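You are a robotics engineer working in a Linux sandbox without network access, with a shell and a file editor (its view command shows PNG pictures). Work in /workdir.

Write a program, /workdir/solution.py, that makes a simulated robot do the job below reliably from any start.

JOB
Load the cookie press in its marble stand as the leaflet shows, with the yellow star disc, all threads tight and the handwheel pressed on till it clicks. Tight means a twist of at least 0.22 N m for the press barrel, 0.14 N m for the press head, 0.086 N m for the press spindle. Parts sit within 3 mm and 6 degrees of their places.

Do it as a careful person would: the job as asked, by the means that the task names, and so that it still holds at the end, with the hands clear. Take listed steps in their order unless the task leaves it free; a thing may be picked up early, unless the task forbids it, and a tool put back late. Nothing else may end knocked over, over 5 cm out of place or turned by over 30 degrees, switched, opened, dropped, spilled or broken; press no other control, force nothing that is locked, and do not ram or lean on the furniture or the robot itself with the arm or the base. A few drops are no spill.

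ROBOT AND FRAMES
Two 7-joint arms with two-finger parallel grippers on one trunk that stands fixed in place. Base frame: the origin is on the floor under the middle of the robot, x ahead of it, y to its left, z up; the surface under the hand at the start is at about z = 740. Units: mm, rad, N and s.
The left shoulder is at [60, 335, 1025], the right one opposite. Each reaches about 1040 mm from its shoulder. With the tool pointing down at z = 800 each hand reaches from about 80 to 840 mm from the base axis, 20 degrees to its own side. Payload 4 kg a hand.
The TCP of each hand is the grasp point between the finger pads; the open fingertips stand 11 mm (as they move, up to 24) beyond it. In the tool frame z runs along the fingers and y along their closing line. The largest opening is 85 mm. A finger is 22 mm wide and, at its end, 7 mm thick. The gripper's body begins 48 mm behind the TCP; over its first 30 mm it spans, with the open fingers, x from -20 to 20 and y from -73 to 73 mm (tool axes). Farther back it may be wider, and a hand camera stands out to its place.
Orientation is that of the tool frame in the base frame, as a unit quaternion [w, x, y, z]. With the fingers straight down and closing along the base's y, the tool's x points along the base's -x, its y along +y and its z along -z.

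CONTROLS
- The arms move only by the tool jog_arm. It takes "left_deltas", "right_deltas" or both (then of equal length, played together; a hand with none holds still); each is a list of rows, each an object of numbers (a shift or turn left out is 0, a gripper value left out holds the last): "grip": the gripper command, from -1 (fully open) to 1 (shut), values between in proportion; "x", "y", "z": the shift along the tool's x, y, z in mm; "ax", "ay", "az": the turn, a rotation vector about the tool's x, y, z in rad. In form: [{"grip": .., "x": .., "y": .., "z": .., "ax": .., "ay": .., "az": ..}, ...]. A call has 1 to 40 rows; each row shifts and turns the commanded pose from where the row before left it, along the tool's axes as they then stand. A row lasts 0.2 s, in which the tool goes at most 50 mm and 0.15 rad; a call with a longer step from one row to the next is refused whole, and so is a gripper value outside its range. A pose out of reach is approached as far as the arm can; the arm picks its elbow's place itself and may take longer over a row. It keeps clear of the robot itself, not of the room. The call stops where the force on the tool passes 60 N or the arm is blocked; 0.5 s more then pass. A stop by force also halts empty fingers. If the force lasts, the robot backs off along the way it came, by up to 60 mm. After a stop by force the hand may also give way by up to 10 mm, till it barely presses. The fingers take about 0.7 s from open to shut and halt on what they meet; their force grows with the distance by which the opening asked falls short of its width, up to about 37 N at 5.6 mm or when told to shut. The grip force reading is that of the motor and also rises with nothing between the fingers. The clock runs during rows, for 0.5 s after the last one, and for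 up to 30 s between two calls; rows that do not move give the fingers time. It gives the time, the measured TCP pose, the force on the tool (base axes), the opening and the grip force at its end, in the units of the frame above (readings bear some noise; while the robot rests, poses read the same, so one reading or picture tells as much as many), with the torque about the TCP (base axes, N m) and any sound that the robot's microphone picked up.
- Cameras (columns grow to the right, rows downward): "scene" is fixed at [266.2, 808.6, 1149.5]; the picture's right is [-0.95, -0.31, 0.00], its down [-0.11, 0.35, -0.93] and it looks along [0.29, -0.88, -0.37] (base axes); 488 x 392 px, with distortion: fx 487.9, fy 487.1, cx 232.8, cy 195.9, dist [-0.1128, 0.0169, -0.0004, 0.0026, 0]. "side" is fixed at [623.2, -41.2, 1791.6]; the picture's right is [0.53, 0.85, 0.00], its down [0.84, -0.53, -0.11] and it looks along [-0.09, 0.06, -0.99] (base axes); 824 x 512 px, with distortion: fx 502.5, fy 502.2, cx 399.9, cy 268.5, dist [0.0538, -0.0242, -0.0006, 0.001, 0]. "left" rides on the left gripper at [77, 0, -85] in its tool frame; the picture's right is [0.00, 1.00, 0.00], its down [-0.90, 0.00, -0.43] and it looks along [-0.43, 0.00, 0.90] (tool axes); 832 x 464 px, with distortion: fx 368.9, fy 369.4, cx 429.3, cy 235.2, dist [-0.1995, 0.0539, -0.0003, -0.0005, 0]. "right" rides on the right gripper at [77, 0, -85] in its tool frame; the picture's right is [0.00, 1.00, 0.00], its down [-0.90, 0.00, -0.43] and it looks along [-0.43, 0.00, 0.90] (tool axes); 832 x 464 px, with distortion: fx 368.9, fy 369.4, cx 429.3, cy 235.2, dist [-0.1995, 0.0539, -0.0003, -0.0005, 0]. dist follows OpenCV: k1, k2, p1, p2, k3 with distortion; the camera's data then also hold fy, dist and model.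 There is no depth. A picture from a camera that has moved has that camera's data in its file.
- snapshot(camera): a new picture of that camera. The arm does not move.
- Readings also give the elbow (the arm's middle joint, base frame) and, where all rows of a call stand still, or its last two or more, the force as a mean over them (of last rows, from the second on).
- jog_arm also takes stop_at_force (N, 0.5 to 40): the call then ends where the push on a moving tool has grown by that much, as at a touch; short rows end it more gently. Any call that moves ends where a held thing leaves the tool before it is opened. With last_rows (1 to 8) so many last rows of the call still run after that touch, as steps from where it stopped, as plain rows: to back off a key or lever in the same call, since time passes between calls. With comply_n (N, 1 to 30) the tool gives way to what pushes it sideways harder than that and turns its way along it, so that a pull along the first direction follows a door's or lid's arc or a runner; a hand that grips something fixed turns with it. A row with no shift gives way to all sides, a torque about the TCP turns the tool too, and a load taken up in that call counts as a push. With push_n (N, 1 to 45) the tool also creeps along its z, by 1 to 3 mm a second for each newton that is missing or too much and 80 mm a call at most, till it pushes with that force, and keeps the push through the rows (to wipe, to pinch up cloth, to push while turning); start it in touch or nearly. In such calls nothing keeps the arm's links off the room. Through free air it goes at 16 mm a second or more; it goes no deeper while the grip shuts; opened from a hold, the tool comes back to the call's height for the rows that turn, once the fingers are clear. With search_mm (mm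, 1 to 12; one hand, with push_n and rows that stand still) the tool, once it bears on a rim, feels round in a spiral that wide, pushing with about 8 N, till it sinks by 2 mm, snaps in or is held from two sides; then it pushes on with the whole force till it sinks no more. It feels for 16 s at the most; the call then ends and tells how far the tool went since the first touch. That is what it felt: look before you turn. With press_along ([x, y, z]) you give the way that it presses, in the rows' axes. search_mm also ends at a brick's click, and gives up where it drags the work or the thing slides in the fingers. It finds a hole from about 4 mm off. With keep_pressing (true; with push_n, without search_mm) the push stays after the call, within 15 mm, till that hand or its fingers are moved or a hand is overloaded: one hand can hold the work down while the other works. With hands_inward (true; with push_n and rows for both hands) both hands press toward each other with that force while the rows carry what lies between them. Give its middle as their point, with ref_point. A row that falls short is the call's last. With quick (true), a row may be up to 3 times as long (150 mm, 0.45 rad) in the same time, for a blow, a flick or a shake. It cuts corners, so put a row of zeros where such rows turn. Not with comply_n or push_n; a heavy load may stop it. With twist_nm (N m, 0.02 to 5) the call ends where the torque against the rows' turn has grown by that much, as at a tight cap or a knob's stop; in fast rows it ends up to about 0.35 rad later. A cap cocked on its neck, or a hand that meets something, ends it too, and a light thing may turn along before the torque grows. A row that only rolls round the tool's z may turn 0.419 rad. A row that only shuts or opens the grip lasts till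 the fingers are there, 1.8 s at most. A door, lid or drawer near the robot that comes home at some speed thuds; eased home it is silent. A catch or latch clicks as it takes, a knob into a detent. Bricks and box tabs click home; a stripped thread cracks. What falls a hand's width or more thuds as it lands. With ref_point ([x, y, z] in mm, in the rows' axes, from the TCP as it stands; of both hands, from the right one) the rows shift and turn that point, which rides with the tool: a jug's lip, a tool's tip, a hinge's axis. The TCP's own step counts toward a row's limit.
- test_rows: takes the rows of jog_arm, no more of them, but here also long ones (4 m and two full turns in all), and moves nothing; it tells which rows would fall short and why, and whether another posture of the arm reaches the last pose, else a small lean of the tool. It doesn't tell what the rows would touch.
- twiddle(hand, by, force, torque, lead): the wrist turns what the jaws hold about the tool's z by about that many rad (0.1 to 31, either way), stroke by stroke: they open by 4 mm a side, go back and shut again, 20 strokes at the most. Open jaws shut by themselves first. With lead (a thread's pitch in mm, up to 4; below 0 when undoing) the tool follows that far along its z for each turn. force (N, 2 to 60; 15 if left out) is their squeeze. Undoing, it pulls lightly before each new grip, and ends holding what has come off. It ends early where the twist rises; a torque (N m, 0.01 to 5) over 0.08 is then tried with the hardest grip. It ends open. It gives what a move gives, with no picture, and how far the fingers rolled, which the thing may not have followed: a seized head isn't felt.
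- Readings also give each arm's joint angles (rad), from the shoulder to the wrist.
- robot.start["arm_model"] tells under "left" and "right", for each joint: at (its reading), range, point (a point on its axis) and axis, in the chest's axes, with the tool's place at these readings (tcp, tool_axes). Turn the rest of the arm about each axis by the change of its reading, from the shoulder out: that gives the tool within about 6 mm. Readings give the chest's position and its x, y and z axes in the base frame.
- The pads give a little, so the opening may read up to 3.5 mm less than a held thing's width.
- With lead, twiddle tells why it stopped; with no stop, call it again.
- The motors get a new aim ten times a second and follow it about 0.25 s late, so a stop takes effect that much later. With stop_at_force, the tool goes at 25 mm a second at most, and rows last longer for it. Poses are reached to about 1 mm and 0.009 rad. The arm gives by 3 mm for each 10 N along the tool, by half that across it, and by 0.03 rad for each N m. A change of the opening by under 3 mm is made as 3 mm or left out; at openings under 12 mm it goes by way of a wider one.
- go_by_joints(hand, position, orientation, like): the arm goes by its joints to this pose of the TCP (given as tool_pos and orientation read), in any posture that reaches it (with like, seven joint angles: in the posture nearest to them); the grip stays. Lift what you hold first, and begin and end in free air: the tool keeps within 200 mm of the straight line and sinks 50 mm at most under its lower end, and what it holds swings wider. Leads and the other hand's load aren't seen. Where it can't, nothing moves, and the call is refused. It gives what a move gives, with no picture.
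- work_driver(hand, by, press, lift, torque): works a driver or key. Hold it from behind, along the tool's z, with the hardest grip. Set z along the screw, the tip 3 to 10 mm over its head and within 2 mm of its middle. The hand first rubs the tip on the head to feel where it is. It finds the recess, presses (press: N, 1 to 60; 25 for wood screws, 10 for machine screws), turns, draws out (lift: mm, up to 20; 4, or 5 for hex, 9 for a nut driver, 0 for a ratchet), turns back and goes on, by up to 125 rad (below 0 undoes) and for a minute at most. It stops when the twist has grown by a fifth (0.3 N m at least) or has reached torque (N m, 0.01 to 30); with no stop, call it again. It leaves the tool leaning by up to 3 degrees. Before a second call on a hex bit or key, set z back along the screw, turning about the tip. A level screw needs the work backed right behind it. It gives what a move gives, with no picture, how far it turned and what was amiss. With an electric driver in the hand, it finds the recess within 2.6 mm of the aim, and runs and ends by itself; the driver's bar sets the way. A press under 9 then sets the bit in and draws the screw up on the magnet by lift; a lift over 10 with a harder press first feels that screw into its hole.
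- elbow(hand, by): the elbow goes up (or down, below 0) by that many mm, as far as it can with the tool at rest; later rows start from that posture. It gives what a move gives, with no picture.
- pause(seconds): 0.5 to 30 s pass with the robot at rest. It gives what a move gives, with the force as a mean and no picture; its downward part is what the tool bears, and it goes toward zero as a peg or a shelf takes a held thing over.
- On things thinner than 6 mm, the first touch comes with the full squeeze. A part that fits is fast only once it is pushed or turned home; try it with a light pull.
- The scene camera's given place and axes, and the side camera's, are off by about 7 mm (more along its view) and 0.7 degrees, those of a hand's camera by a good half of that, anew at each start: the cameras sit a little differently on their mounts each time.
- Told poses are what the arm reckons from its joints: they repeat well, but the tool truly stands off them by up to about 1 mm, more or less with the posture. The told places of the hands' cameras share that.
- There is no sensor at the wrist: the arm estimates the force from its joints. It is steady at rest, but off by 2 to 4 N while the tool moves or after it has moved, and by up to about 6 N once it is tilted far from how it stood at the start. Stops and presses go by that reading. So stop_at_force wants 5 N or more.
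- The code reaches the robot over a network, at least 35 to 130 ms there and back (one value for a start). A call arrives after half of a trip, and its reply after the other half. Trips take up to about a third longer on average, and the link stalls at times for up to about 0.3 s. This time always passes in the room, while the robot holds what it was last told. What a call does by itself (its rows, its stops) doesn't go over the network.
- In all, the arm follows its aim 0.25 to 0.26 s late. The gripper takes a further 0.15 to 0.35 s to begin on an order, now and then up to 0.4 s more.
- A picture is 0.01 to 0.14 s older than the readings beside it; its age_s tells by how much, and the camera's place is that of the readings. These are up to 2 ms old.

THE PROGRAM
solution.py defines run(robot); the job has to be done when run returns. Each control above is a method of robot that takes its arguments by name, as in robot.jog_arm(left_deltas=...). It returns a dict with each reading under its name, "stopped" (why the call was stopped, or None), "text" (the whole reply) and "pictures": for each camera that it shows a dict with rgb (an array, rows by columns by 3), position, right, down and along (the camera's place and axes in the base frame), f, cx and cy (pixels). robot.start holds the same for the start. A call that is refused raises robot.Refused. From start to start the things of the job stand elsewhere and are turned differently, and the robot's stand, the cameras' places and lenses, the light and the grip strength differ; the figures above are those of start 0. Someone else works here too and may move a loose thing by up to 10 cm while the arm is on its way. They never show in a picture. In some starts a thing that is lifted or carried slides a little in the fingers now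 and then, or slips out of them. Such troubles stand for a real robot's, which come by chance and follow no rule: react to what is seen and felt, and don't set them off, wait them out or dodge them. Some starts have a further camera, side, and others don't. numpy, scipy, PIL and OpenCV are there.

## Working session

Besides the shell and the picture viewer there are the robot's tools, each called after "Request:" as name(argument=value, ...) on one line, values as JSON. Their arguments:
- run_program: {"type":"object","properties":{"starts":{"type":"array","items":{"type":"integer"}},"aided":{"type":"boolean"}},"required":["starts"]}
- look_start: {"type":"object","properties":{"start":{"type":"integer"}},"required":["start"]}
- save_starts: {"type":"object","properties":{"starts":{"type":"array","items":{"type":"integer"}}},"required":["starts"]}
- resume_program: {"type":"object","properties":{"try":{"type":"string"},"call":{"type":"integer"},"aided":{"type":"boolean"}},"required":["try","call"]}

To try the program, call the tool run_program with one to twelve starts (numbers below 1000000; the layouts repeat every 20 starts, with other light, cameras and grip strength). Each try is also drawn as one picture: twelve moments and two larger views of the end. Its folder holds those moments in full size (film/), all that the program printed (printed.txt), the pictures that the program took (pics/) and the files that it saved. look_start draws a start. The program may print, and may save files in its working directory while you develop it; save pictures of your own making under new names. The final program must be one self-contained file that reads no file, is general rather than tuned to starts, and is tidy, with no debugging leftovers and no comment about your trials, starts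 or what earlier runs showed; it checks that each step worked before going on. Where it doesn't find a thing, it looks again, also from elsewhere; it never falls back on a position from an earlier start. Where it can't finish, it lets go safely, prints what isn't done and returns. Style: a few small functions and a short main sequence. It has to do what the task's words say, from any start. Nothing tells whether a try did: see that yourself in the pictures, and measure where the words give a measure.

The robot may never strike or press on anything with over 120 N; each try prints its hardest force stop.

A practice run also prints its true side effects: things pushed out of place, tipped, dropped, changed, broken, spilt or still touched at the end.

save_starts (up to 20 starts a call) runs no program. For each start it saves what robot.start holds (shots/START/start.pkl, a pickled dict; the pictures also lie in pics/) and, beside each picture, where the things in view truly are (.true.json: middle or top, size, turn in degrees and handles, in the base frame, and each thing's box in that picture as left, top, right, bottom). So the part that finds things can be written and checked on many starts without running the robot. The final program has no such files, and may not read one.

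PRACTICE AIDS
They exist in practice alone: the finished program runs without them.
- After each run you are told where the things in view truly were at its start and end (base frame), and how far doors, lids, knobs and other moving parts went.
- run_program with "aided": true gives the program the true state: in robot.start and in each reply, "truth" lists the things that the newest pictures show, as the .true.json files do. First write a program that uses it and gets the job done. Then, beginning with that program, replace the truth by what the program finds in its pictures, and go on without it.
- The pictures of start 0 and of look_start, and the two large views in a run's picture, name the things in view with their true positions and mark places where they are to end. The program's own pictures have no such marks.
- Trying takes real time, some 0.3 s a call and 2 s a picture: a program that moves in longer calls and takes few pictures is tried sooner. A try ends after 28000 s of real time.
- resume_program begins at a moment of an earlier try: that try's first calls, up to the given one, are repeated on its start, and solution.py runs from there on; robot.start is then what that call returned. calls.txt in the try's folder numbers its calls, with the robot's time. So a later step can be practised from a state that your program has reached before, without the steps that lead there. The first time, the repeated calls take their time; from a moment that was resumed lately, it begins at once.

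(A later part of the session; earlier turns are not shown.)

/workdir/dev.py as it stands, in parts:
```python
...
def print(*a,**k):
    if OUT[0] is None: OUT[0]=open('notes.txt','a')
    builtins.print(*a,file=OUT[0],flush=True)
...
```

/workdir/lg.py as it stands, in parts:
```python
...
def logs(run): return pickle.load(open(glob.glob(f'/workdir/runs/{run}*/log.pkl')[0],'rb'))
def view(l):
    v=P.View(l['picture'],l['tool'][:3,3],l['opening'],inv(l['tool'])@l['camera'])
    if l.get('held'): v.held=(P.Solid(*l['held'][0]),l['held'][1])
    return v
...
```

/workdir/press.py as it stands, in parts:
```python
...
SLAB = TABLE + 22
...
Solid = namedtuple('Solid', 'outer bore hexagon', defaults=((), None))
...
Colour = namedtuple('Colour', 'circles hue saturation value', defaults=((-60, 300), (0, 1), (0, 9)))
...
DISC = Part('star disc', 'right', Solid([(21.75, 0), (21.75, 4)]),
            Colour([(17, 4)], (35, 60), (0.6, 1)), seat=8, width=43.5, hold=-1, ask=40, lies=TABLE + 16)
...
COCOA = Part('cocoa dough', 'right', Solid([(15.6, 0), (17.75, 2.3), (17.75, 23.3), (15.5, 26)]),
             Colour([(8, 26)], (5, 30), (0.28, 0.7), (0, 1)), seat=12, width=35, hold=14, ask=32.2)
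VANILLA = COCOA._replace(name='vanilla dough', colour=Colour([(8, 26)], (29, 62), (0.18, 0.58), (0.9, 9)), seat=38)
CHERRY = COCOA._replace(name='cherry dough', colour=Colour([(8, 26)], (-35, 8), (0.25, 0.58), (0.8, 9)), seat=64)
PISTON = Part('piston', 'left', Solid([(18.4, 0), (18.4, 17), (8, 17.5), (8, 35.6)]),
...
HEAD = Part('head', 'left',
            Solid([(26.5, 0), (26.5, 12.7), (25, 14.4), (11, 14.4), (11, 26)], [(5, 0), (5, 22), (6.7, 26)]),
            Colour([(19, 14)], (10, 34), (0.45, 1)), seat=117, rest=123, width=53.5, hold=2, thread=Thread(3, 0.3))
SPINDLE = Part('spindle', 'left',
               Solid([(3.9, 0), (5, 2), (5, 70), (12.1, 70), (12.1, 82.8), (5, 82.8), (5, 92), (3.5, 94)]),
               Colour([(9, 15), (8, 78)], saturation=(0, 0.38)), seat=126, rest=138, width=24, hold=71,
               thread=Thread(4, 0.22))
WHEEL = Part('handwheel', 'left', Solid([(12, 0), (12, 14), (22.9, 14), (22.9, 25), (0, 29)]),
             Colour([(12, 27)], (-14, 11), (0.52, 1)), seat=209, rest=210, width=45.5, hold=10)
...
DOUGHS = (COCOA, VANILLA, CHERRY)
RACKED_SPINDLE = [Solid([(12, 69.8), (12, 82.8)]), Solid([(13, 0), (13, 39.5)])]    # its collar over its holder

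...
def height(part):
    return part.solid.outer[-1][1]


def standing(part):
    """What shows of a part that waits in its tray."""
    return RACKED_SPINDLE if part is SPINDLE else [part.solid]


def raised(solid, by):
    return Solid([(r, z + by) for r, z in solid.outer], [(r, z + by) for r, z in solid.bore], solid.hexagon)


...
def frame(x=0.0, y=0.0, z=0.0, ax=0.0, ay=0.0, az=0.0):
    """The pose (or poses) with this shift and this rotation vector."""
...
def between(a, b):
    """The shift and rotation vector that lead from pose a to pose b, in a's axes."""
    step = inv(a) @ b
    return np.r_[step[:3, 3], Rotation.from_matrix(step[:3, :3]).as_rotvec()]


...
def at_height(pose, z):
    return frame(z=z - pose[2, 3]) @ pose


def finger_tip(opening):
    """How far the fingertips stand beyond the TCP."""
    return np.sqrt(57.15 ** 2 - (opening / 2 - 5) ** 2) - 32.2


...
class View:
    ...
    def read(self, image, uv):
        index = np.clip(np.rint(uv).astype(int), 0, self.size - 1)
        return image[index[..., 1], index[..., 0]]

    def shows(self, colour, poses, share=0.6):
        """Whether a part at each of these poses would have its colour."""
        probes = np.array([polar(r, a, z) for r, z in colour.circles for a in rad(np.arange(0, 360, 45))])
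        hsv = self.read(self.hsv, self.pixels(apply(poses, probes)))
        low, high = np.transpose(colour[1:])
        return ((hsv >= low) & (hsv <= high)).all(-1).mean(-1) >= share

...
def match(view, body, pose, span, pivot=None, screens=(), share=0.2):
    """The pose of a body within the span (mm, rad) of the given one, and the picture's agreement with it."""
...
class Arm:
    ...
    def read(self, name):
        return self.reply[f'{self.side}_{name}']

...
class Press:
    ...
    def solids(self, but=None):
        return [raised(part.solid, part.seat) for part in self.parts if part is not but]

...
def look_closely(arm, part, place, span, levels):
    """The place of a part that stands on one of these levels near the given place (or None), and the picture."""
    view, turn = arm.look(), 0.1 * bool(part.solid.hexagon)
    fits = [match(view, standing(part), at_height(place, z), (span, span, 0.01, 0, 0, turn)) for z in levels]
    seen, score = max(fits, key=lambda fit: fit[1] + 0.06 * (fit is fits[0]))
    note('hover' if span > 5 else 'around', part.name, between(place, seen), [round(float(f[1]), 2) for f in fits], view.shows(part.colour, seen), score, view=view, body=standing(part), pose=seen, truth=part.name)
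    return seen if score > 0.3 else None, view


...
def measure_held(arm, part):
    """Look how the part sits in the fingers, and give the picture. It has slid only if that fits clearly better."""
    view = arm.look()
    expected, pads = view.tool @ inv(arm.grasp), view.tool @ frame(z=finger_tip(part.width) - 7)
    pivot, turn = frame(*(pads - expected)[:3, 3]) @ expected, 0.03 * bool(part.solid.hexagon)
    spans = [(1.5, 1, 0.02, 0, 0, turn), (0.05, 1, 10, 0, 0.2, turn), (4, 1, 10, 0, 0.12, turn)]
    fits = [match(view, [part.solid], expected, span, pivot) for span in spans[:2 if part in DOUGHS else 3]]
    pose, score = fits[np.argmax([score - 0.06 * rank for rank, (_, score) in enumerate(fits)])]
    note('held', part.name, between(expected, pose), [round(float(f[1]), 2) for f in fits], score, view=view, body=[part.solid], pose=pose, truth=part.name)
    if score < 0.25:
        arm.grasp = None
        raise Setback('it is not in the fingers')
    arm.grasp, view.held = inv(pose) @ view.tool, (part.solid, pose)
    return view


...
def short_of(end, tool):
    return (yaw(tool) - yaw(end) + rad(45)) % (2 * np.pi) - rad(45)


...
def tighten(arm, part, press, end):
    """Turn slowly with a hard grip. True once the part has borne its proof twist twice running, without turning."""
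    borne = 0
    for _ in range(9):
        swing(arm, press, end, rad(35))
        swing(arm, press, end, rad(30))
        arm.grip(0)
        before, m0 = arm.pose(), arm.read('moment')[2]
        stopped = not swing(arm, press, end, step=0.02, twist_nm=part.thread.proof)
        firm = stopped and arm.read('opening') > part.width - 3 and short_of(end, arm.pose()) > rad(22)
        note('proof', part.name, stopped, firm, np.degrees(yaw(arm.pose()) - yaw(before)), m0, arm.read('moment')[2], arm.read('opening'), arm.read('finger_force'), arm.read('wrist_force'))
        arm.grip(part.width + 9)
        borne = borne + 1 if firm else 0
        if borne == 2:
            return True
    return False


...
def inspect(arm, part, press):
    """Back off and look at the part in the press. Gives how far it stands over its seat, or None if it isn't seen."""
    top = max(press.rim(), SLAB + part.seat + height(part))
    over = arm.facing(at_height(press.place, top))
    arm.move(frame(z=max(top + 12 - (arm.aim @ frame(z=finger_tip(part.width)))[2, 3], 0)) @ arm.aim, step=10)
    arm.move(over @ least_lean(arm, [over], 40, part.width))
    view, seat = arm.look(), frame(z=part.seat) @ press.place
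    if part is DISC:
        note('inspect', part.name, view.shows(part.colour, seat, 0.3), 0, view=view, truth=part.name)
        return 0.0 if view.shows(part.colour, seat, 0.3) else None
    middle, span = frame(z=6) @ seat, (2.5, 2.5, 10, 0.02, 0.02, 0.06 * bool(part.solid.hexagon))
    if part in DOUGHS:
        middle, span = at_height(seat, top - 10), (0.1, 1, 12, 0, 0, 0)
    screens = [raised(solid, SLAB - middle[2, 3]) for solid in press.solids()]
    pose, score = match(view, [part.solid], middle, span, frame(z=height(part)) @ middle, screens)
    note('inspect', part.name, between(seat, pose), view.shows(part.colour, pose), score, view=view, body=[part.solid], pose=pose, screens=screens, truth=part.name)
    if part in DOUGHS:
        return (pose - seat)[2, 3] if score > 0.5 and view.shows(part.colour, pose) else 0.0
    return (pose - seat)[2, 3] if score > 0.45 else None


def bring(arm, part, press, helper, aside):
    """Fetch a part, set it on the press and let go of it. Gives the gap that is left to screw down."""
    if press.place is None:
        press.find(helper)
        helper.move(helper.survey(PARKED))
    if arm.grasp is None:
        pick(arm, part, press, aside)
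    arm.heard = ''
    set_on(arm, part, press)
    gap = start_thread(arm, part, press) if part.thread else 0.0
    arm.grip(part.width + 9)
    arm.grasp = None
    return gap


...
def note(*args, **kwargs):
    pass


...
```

```bash
cd /workdir && python3 - <<'E'
s=open('press.py').read()
def rep(a,b):
    global s
    assert s.count(a)==1,(s.count(a),a)
    s=s.replace(a,b)
rep("RACKED_SPINDLE = [Solid([(12, 69.8), (12, 82.8)]), Solid([(13, 0), (13, 39.5)])]    # its collar over its holder",
    "COLLAR, HOLDER = Solid([(12.1, 70), (12.1, 82.8)]), Solid([(13, 0), (13, 39.5)])    # of the spindle")
rep("return RACKED_SPINDLE if part is SPINDLE else [part.solid]","return [COLLAR, HOLDER] if part is SPINDLE else [part.solid]")
rep("fits = [match(view, standing(part), at_height(place, z), (span, span, 0.01, 0, 0, turn)) for z in levels]",
    "fits = [match(view, standing(part)[:1], at_height(place, z), (span, span, 0.01, 0, 0, turn)) for z in levels]")
rep("return seen if score > 0.3 else None, view","return seen if score > 0.27 else None, view")
rep("Colour([(8, 26)], (5, 30)","Colour([(12, 26)], (5, 30)")
rep("Colour([(8, 26)], (29, 62)","Colour([(12, 26)], (29, 62)")
rep("Colour([(8, 26)], (-35, 8)","Colour([(12, 26)], (-35, 8)")
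rep('''True once the part has borne its proof twist twice running, without turning."""''','''True once the part has borne its proof twist three times running."""''')
rep("for _ in range(9):\n        swing","for _ in range(12):\n        swing")
rep("firm = stopped and arm.read('opening') > part.width - 3 and short_of(end, arm.pose()) > rad(22)","firm = stopped and arm.read('opening') > part.width - 3")
rep("if borne == 2:","if borne == 3:")
a=s.index("    if part is DISC:\n        note('inspect'"); b=s.index("def bring(")
s=s[:a]+'''    if part is DISC:
        note('inspect', part.name, view.shows(part.colour, seat, 0.3), 0, view=view, truth=part.name)
        return 0.0 if view.shows(part.colour, seat, 0.3) else None
    if part in DOUGHS:
        stuck = at_height(seat, top - 11)
        note('inspect', part.name, view.shows(part.colour, stuck, 0.85), 0, view=view, truth=part.name)
        return (stuck - seat)[2, 3] * view.shows(part.colour, stuck, 0.85)
    middle, span = frame(z=6) @ seat, (2.5, 2.5, 10, 0.02, 0.02, 0.06 * bool(part.solid.hexagon))
    screens = [raised(solid, SLAB - middle[2, 3]) for solid in press.solids()]
    pose, score = match(view, [part.solid], middle, span, frame(z=height(part)) @ middle, screens)
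    note('inspect', part.name, between(seat, pose), view.shows(part.colour, pose), score, view=view, body=[part.solid], pose=pose, screens=screens, truth=part.name)
    return (pose - seat)[2, 3] if score > (0.26 if part in (HEAD, SPINDLE, WHEEL) else 0.5) else None


'''+s[b:]
rep('''    spans = [(1.5, 1, 0.02, 0, 0, turn), (0.05, 1, 10, 0, 0.2, turn), (4, 1, 10, 0, 0.12, turn)]
    fits = [match(view, [part.solid], expected, span, pivot) for span in spans[:2 if part in DOUGHS else 3]]
    pose, score = fits[np.argmax([score - 0.06 * rank for rank, (_, score) in enumerate(fits)])]
''','''    squash = np.diag([1, view.opening / part.width if part in DOUGHS else 1, 1, 1])
    spans = [(1.5, 1, 0.02, 0, 0, turn), (0.05, 1, 10, 0, 0.2, turn), (4, 1, 10, 0, 0.12, turn)]
    fits = [match(view, [part.solid], expected @ squash, span, pivot) for span in spans]
    pose, score = fits[np.argmax([score - 0.06 * rank for rank, (_, score) in enumerate(fits)])]
    pose = pose @ inv(squash)
''')
rep("seat=12, width=35, hold=14, ask=32.2","seat=12, width=35.3, hold=14, ask=32.2")
open('press.py','w').write(s)
E
cat t_held.py; cat t_scan.py
```

```text
import sys,re,numpy as np,lg,press as P,glob
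from numpy.linalg import inv
parts={p.name:p for p in P.ORDER}
for run in sys.argv[1:]:
    notes=open(glob.glob(f'runs/{run}*/notes.txt')[0]).read().split('\n'); last=None
    for l in lg.logs(run):
        if not l['tag'].startswith('held'): 
            if l['tag'].startswith('around'): last=None
            continue
        part=parts[l['tag'][5:]]; v=lg.view(l); v.held=None
        if last is None:
            ln=[x for x in notes if f"[{l['n']}] held" in x][0]
            b=np.array([float(x) for x in re.findall(r'-?\d+\.\d+',ln.split('held')[1])][:6]); b[3:]=np.radians(b[3:])
            last=inv(v.tool)@l['pose']@inv(P.frame(*b))
        ex=v.tool@last
        pivot=v.tool@P.frame(z=P.finger_tip(part.width)-6); pivot=P.frame(*(pivot-ex)[:3,3])@ex
        out=[]
        for span in ((1.5,1,.02,.001,.001,0),(.05,1,9,.001,.1,0),(3,1,9,.005,.1,0)):
            p,s=P.match(v,[part.solid],ex,span,pivot); b=P.between(ex,p)
            out.append('x%5.2f z%5.2f t%5.2f s%.2f'%(b[0],b[2],np.degrees(b[4]),s))
        print(run[-6:],l['n'],'%-14s'%part.name,' | '.join(out))
from press import *; from dv import *
import time
N={'nose ring':RING,'star disc':DISC,'press barrel':BARREL,'cocoa dough':COCOA,'vanilla dough':VANILLA,'cherry dough':CHERRY,'press piston':PISTON,'press head':HEAD,'press spindle':SPINDLE,'press handwheel':WHEEL,'marble stand':SOCKET}
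out={}
for s in range(20):
    S=start(s); T=truth(s)
    for h in('left','right'):
        p=S['pictures'][h]; m,c=calibrate(View(p,S[h+'_tool_pos'],85,MOUNT)); v=View(p,S[h+'_tool_pos'],85,m)
        if s in(2,10): print(between(MOUNT,m)*[1,1,1,57.3,57.3,57.3],c)
        for n,P in N.items():
            if P not in(BARREL,SPINDLE,SOCKET,VANILLA,PISTON): continue
            t=time.time(); q,sc=scan(v,[P.solid]+[HOLDER]*(P is SPINDLE),P.colour,P.lies); t=time.time()-t
            e=norm(q[:2,3]-T[n]['centre'][:2]) if q is not None else 999
            out.setdefault(n,[]).append((P.hand==h,e,sc,t,s))
            if P.hand==h and (e>4 or sc<.45): print(s,h,n,'%.0f %.2f'%(e,sc),q[:2,3] if q is not None else '')
for n,a in out.items():
    a=np.array(a); ok=a[:,1]<5
    print(f'{n:16s} own found',(ok&(a[:,0]>0)).sum(),'other',(ok&(a[:,0]==0)).sum(),'true scores',np.sort(a[ok,2])[:4],'false',np.sort(a[~ok,2])[::-1][:4],a[~ok][np.argsort(-a[~ok,2])][:2,[0,1,4]].ravel(),'time %.1f'%a[:,3].mean())
```

```bash
cd /workdir && cat > t_held.py <<'E'
import sys,re,numpy as np,lg,press as P,glob
from numpy.linalg import inv
parts={p.name:p for p in P.ORDER}
for run in sys.argv[2:]:
    notes=open(glob.glob(f'runs/{run}*/notes.txt')[0]).read().split('\n'); last=None
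    for l in lg.logs(run):
        if not l['tag'].startswith('held'): 
            if l['tag'].startswith('around'): last=None
            continue
        part=parts[l['tag'][5:]]; v=lg.view(l); v.held=None
        if sys.argv[1] not in part.name: continue
        if last is None:
            ln=[x for x in notes if f"[{l['n']}] held" in x][0]
            b=np.array([float(x) for x in re.findall(r'-?\d+\.\d+',ln.split('held')[1])][:6]); b[3:]=np.radians(b[3:])
            last=inv(v.tool)@l['pose']@inv(P.frame(*b))
        ex=v.tool@last
        pivot=v.tool@P.frame(z=P.finger_tip(part.width)-7); pivot=P.frame(*(pivot-ex)[:3,3])@ex
        out=[]; sq=np.diag([1,v.opening/part.width if part in P.DOUGHS else 1,1,1])
        for span in [(1.5, 1, 0.02, 0, 0, 0), (0.05, 1, 10, 0, 0.2, 0), (4, 1, 10, 0, 0.12, 0)]:
            p,s=P.match(v,[part.solid],ex@sq,span,pivot); b=P.between(ex,p@inv(sq))
            out.append('x%5.2f y%5.2f z%5.2f t%5.2f s%.2f'%(b[0],b[1],b[2],np.degrees(b[4]),s))
        print(run[-6:],l['n'],'%-8s'%part.name[:7],'%.1f'%v.opening,' | '.join(out))
E
python3 t_held.py dough 021_start0 021_start1 021_start2 021_start3 021_start4 021_start9
python3 - <<'E'
import sys; sys.path.insert(0,'/workdir')
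import lg,press as P,glob,os
parts={p.name:p for p in P.ORDER}
import numpy as np
for r in [os.path.basename(r) for r in sorted(glob.glob('/workdir/runs/021_*'))]:
    out=[]
    for l in lg.logs(r):
        if l['tag'].startswith('measure press'): place=l['pose']
        if 'dough' in l['tag'] and l['tag'].split()[0] in('inspect','hover'):
            part=parts[l['tag'].split(' ',1)[1]]; v=lg.view(l)
            pose=P.at_height(place,889-11) if l['tag'][0]=='i' else l['pose']
            out.append(l['tag'][0]+part.name[:2]+str(max([k for k in range(9) if v.shows(part.colour,pose,k/8)])))
    print(r,*out)
E
```

```text
start0 156 cocoa d  31.1 x 0.67 y-0.07 z-0.00 t 0.00 s0.61 | x-0.63 y-0.03 z 0.34 t 1.73 s0.52 | x 1.29 y-0.01 z-1.18 t 0.30 s0.64
start0 159 cocoa d  31.1 x 0.68 y-0.09 z-0.00 t-0.00 s0.55 | x 0.22 y-0.11 z 1.25 t-0.58 s0.50 | x 1.31 y 0.02 z-1.15 t 0.17 s0.57
start0 187 vanilla  32.9 x 0.18 y-0.13 z-0.00 t 0.00 s0.63 | x-0.24 y-0.04 z-0.00 t 0.70 s0.63 | x 1.01 y-0.08 z-1.67 t 0.48 s0.70
start0 190 vanilla  32.9 x 0.20 y-0.13 z-0.00 t 0.00 s0.65 | x-0.07 y-0.12 z 0.21 t 0.21 s0.64 | x 0.91 y-0.09 z-1.72 t 0.70 s0.69
start0 218 cherry   32.5 x-0.13 y 0.16 z-0.00 t 0.00 s0.66 | x-0.26 y 0.10 z-0.57 t 0.76 s0.68 | x 0.73 y 0.07 z-1.71 t 0.41 s0.71
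start0 221 cherry   32.5 x-0.12 y 0.12 z-0.00 t 0.00 s0.65 | x-0.20 y 0.10 z-0.53 t 0.60 s0.68 | x 0.69 y 0.09 z-1.73 t 0.47 s0.71
start1 192 cocoa d  33.2 x-0.03 y-0.11 z-0.00 t 0.00 s0.58 | x-0.09 y-0.11 z-0.17 t 0.26 s0.58 | x 0.38 y-0.08 z-0.64 t 0.23 s0.61
start1 195 cocoa d  33.2 x-0.04 y-0.11 z-0.00 t 0.00 s0.61 | x-0.15 y-0.11 z-0.17 t 0.42 s0.61 | x 0.25 y-0.08 z-0.49 t 0.25 s0.63
start1 226 vanilla  33.2 x-1.39 y-0.06 z-0.00 t-0.00 s0.56 | x-0.12 y 0.44 z-1.73 t 0.32 s0.65 | x 0.19 y 0.51 z-2.04 t 0.39 s0.64
start1 229 vanilla  33.2 x-1.86 y-0.14 z-0.00 t-0.00 s0.56 | x-0.08 y 0.41 z-2.31 t 0.23 s0.68 | x 0.35 y 0.47 z-2.72 t 0.19 s0.68
start1 257 cherry   32.8 x 0.21 y 0.08 z-0.00 t-0.00 s0.64 | x-0.29 y 0.05 z-0.11 t 0.82 s0.63 | x 1.35 y 0.29 z-1.35 t 0.13 s0.70
start1 260 cherry   32.8 x 0.22 y 0.11 z-0.00 t-0.00 s0.61 | x-0.32 y 0.09 z-0.13 t 0.89 s0.62 | x 1.25 y 0.28 z-1.30 t 0.22 s0.67
start2 149 cocoa d  32.8 x-0.04 y-0.01 z-0.00 t-0.00 s0.65 | x 0.00 y-0.02 z-0.16 t 0.03 s0.65 | x 0.36 y 0.00 z-0.59 t-0.05 s0.66
start2 152 cocoa d  32.8 x-0.07 y-0.03 z-0.00 t 0.00 s0.60 | x-0.06 y-0.03 z-0.18 t 0.19 s0.61 | x 0.27 y-0.00 z-0.55 t 0.08 s0.61
start2 180 vanilla  32.0 x 0.09 y-0.04 z-0.00 t 0.00 s0.67 | x-0.07 y-0.03 z 0.05 t 0.22 s0.67 | x 0.29 y-0.02 z-0.40 t 0.15 s0.67
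start2 183 vanilla  32.0 x 0.09 y-0.06 z-0.00 t 0.00 s0.69 | x-0.09 y-0.05 z 0.03 t 0.27 s0.70 | x 0.24 y-0.03 z-0.42 t 0.26 s0.70
start2 211 cherry   33.3 x 0.19 y-0.01 z-0.00 t-0.00 s0.64 | x 0.01 y-0.07 z 0.14 t 0.01 s0.61 | x 0.73 y 0.08 z-0.83 t-0.01 s0.65
start2 214 cherry   33.3 x 0.20 y-0.03 z-0.00 t-0.00 s0.65 | x 0.08 y-0.08 z 0.20 t-0.16 s0.64 | x 0.73 y 0.07 z-0.80 t-0.06 s0.67
start3 149 cocoa d  32.9 x 0.02 y-0.07 z-0.00 t 0.00 s0.53 | x 0.01 y-0.07 z-0.06 t-0.01 s0.53 | x 0.29 y-0.06 z-0.43 t 0.05 s0.54
start3 152 cocoa d  32.9 x-0.04 y-0.04 z-0.00 t 0.00 s0.45 | x-0.11 y-0.04 z-0.07 t 0.32 s0.46 | x 0.17 y-0.03 z-0.38 t 0.26 s0.46
start3 189 vanilla  33.3 x-0.08 y-0.04 z-0.00 t 0.00 s0.55 | x-0.19 y-0.03 z-0.10 t 0.53 s0.56 | x-0.09 y-0.03 z-0.22 t 0.51 s0.56
start3 192 vanilla  33.3 x-0.05 y-0.03 z-0.00 t 0.00 s0.64 | x-0.15 y-0.01 z-0.09 t 0.42 s0.65 | x-0.15 y-0.01 z-0.08 t 0.42 s0.64
start3 220 cherry   32.9 x 0.43 y-0.06 z-0.00 t 0.00 s0.56 | x-0.16 y-0.10 z 0.48 t 0.50 s0.54 | x 0.75 y-0.03 z-0.57 t 0.24 s0.56
start3 223 cherry   32.9 x 0.42 y-0.05 z-0.00 t 0.00 s0.62 | x-0.11 y-0.06 z 0.50 t 0.36 s0.60 | x 0.67 y-0.04 z-0.46 t 0.19 s0.63
start4 230 cocoa d  32.8 x 0.07 y-0.03 z-0.00 t 0.00 s0.67 | x 0.01 y-0.03 z-0.03 t 0.03 s0.67 | x 0.41 y-0.03 z-0.56 t-0.04 s0.68
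start4 233 cocoa d  32.8 x 0.05 y-0.00 z-0.00 t 0.00 s0.64 | x-0.08 y-0.01 z-0.00 t 0.24 s0.64 | x 0.30 y-0.01 z-0.46 t 0.08 s0.64
start4 294 vanilla  33.2 x-0.10 y-0.06 z-0.00 t 0.00 s0.68 | x-0.13 y-0.05 z-0.18 t 0.34 s0.68 | x-0.05 y-0.05 z-0.27 t 0.31 s0.68
start4 297 vanilla  33.2 x-0.10 y-0.04 z-0.00 t 0.00 s0.71 | x-0.18 y-0.04 z-0.16 t 0.46 s0.71 | x-0.22 y-0.04 z-0.10 t 0.46 s0.71
start4 325 cherry   32.8 x-0.08 y 0.02 z 0.00 t 0.00 s0.71 | x-0.11 y 0.02 z-0.08 t 0.28 s0.71 | x-0.28 y 0.02 z 0.15 t 0.30 s0.71
start4 328 cherry   32.8 x-0.09 y 0.02 z 0.00 t 0.00 s0.73 | x-0.13 y 0.03 z-0.08 t 0.31 s0.73 | x-0.33 y 0.03 z 0.20 t 0.35 s0.73
start9 154 cocoa d  32.3 x 0.04 y-0.07 z 0.00 t 0.00 s0.51 | x-0.02 y-0.07 z 0.07 t 0.06 s0.51 | x-0.02 y-0.07 z 0.07 t 0.06 s0.51
start9 157 cocoa d  32.3 x 0.04 y-0.04 z 0.00 t 0.00 s0.44 | x-0.06 y-0.04 z 0.08 t 0.17 s0.44 | x-0.06 y-0.04 z 0.07 t 0.17 s0.44
start9 185 vanilla  33.3 x 0.10 y-0.19 z-0.00 t 0.00 s0.55 | x-0.07 y-0.19 z 0.02 t 0.24 s0.55 | x 0.64 y-0.11 z-0.94 t 0.15 s0.57
start9 188 vanilla  33.3 x 0.10 y-0.18 z-0.00 t 0.00 s0.58 | x-0.04 y-0.18 z 0.00 t 0.17 s0.58 | x 0.65 y-0.12 z-1.01 t 0.17 s0.60
start9 216 cherry   33.3 x 0.05 y-0.05 z-0.00 t-0.00 s0.57 | x 0.04 y-0.06 z 0.01 t-0.09 s0.57 | x 0.27 y-0.05 z-0.31 t-0.08 s0.57
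start9 219 cherry   33.3 x 0.04 y-0.06 z-0.00 t 0.00 s0.62 | x-0.00 y-0.06 z-0.02 t 0.04 s0.62 | x 0.22 y-0.05 z-0.34 t 0.05 s0.62
021_start0 hco8 ico4 hva8 iva0 hch8 ich0
021_start1 hco8 ico3 hva8 iva0 hch8 ich6
021_start2 hco8 ico4 hva8 iva0 hch8 ich0
021_start3 hco8 ico2 hva0 hva8 iva0 hch2 ich0
021_start4 hco8 ico2 ico2 ico2 ico2 hva8 iva0 hch8 ich0
021_start9 hco8 ico1 hva8 iva0 hch8 ich0
```

```bash
cd /workdir && sed -i 's/view.shows(part.colour, stuck, 0.85)/view.shows(part.colour, stuck, 1)/g' press.py && python3 -c "import press"
```

```text
(no output)
```

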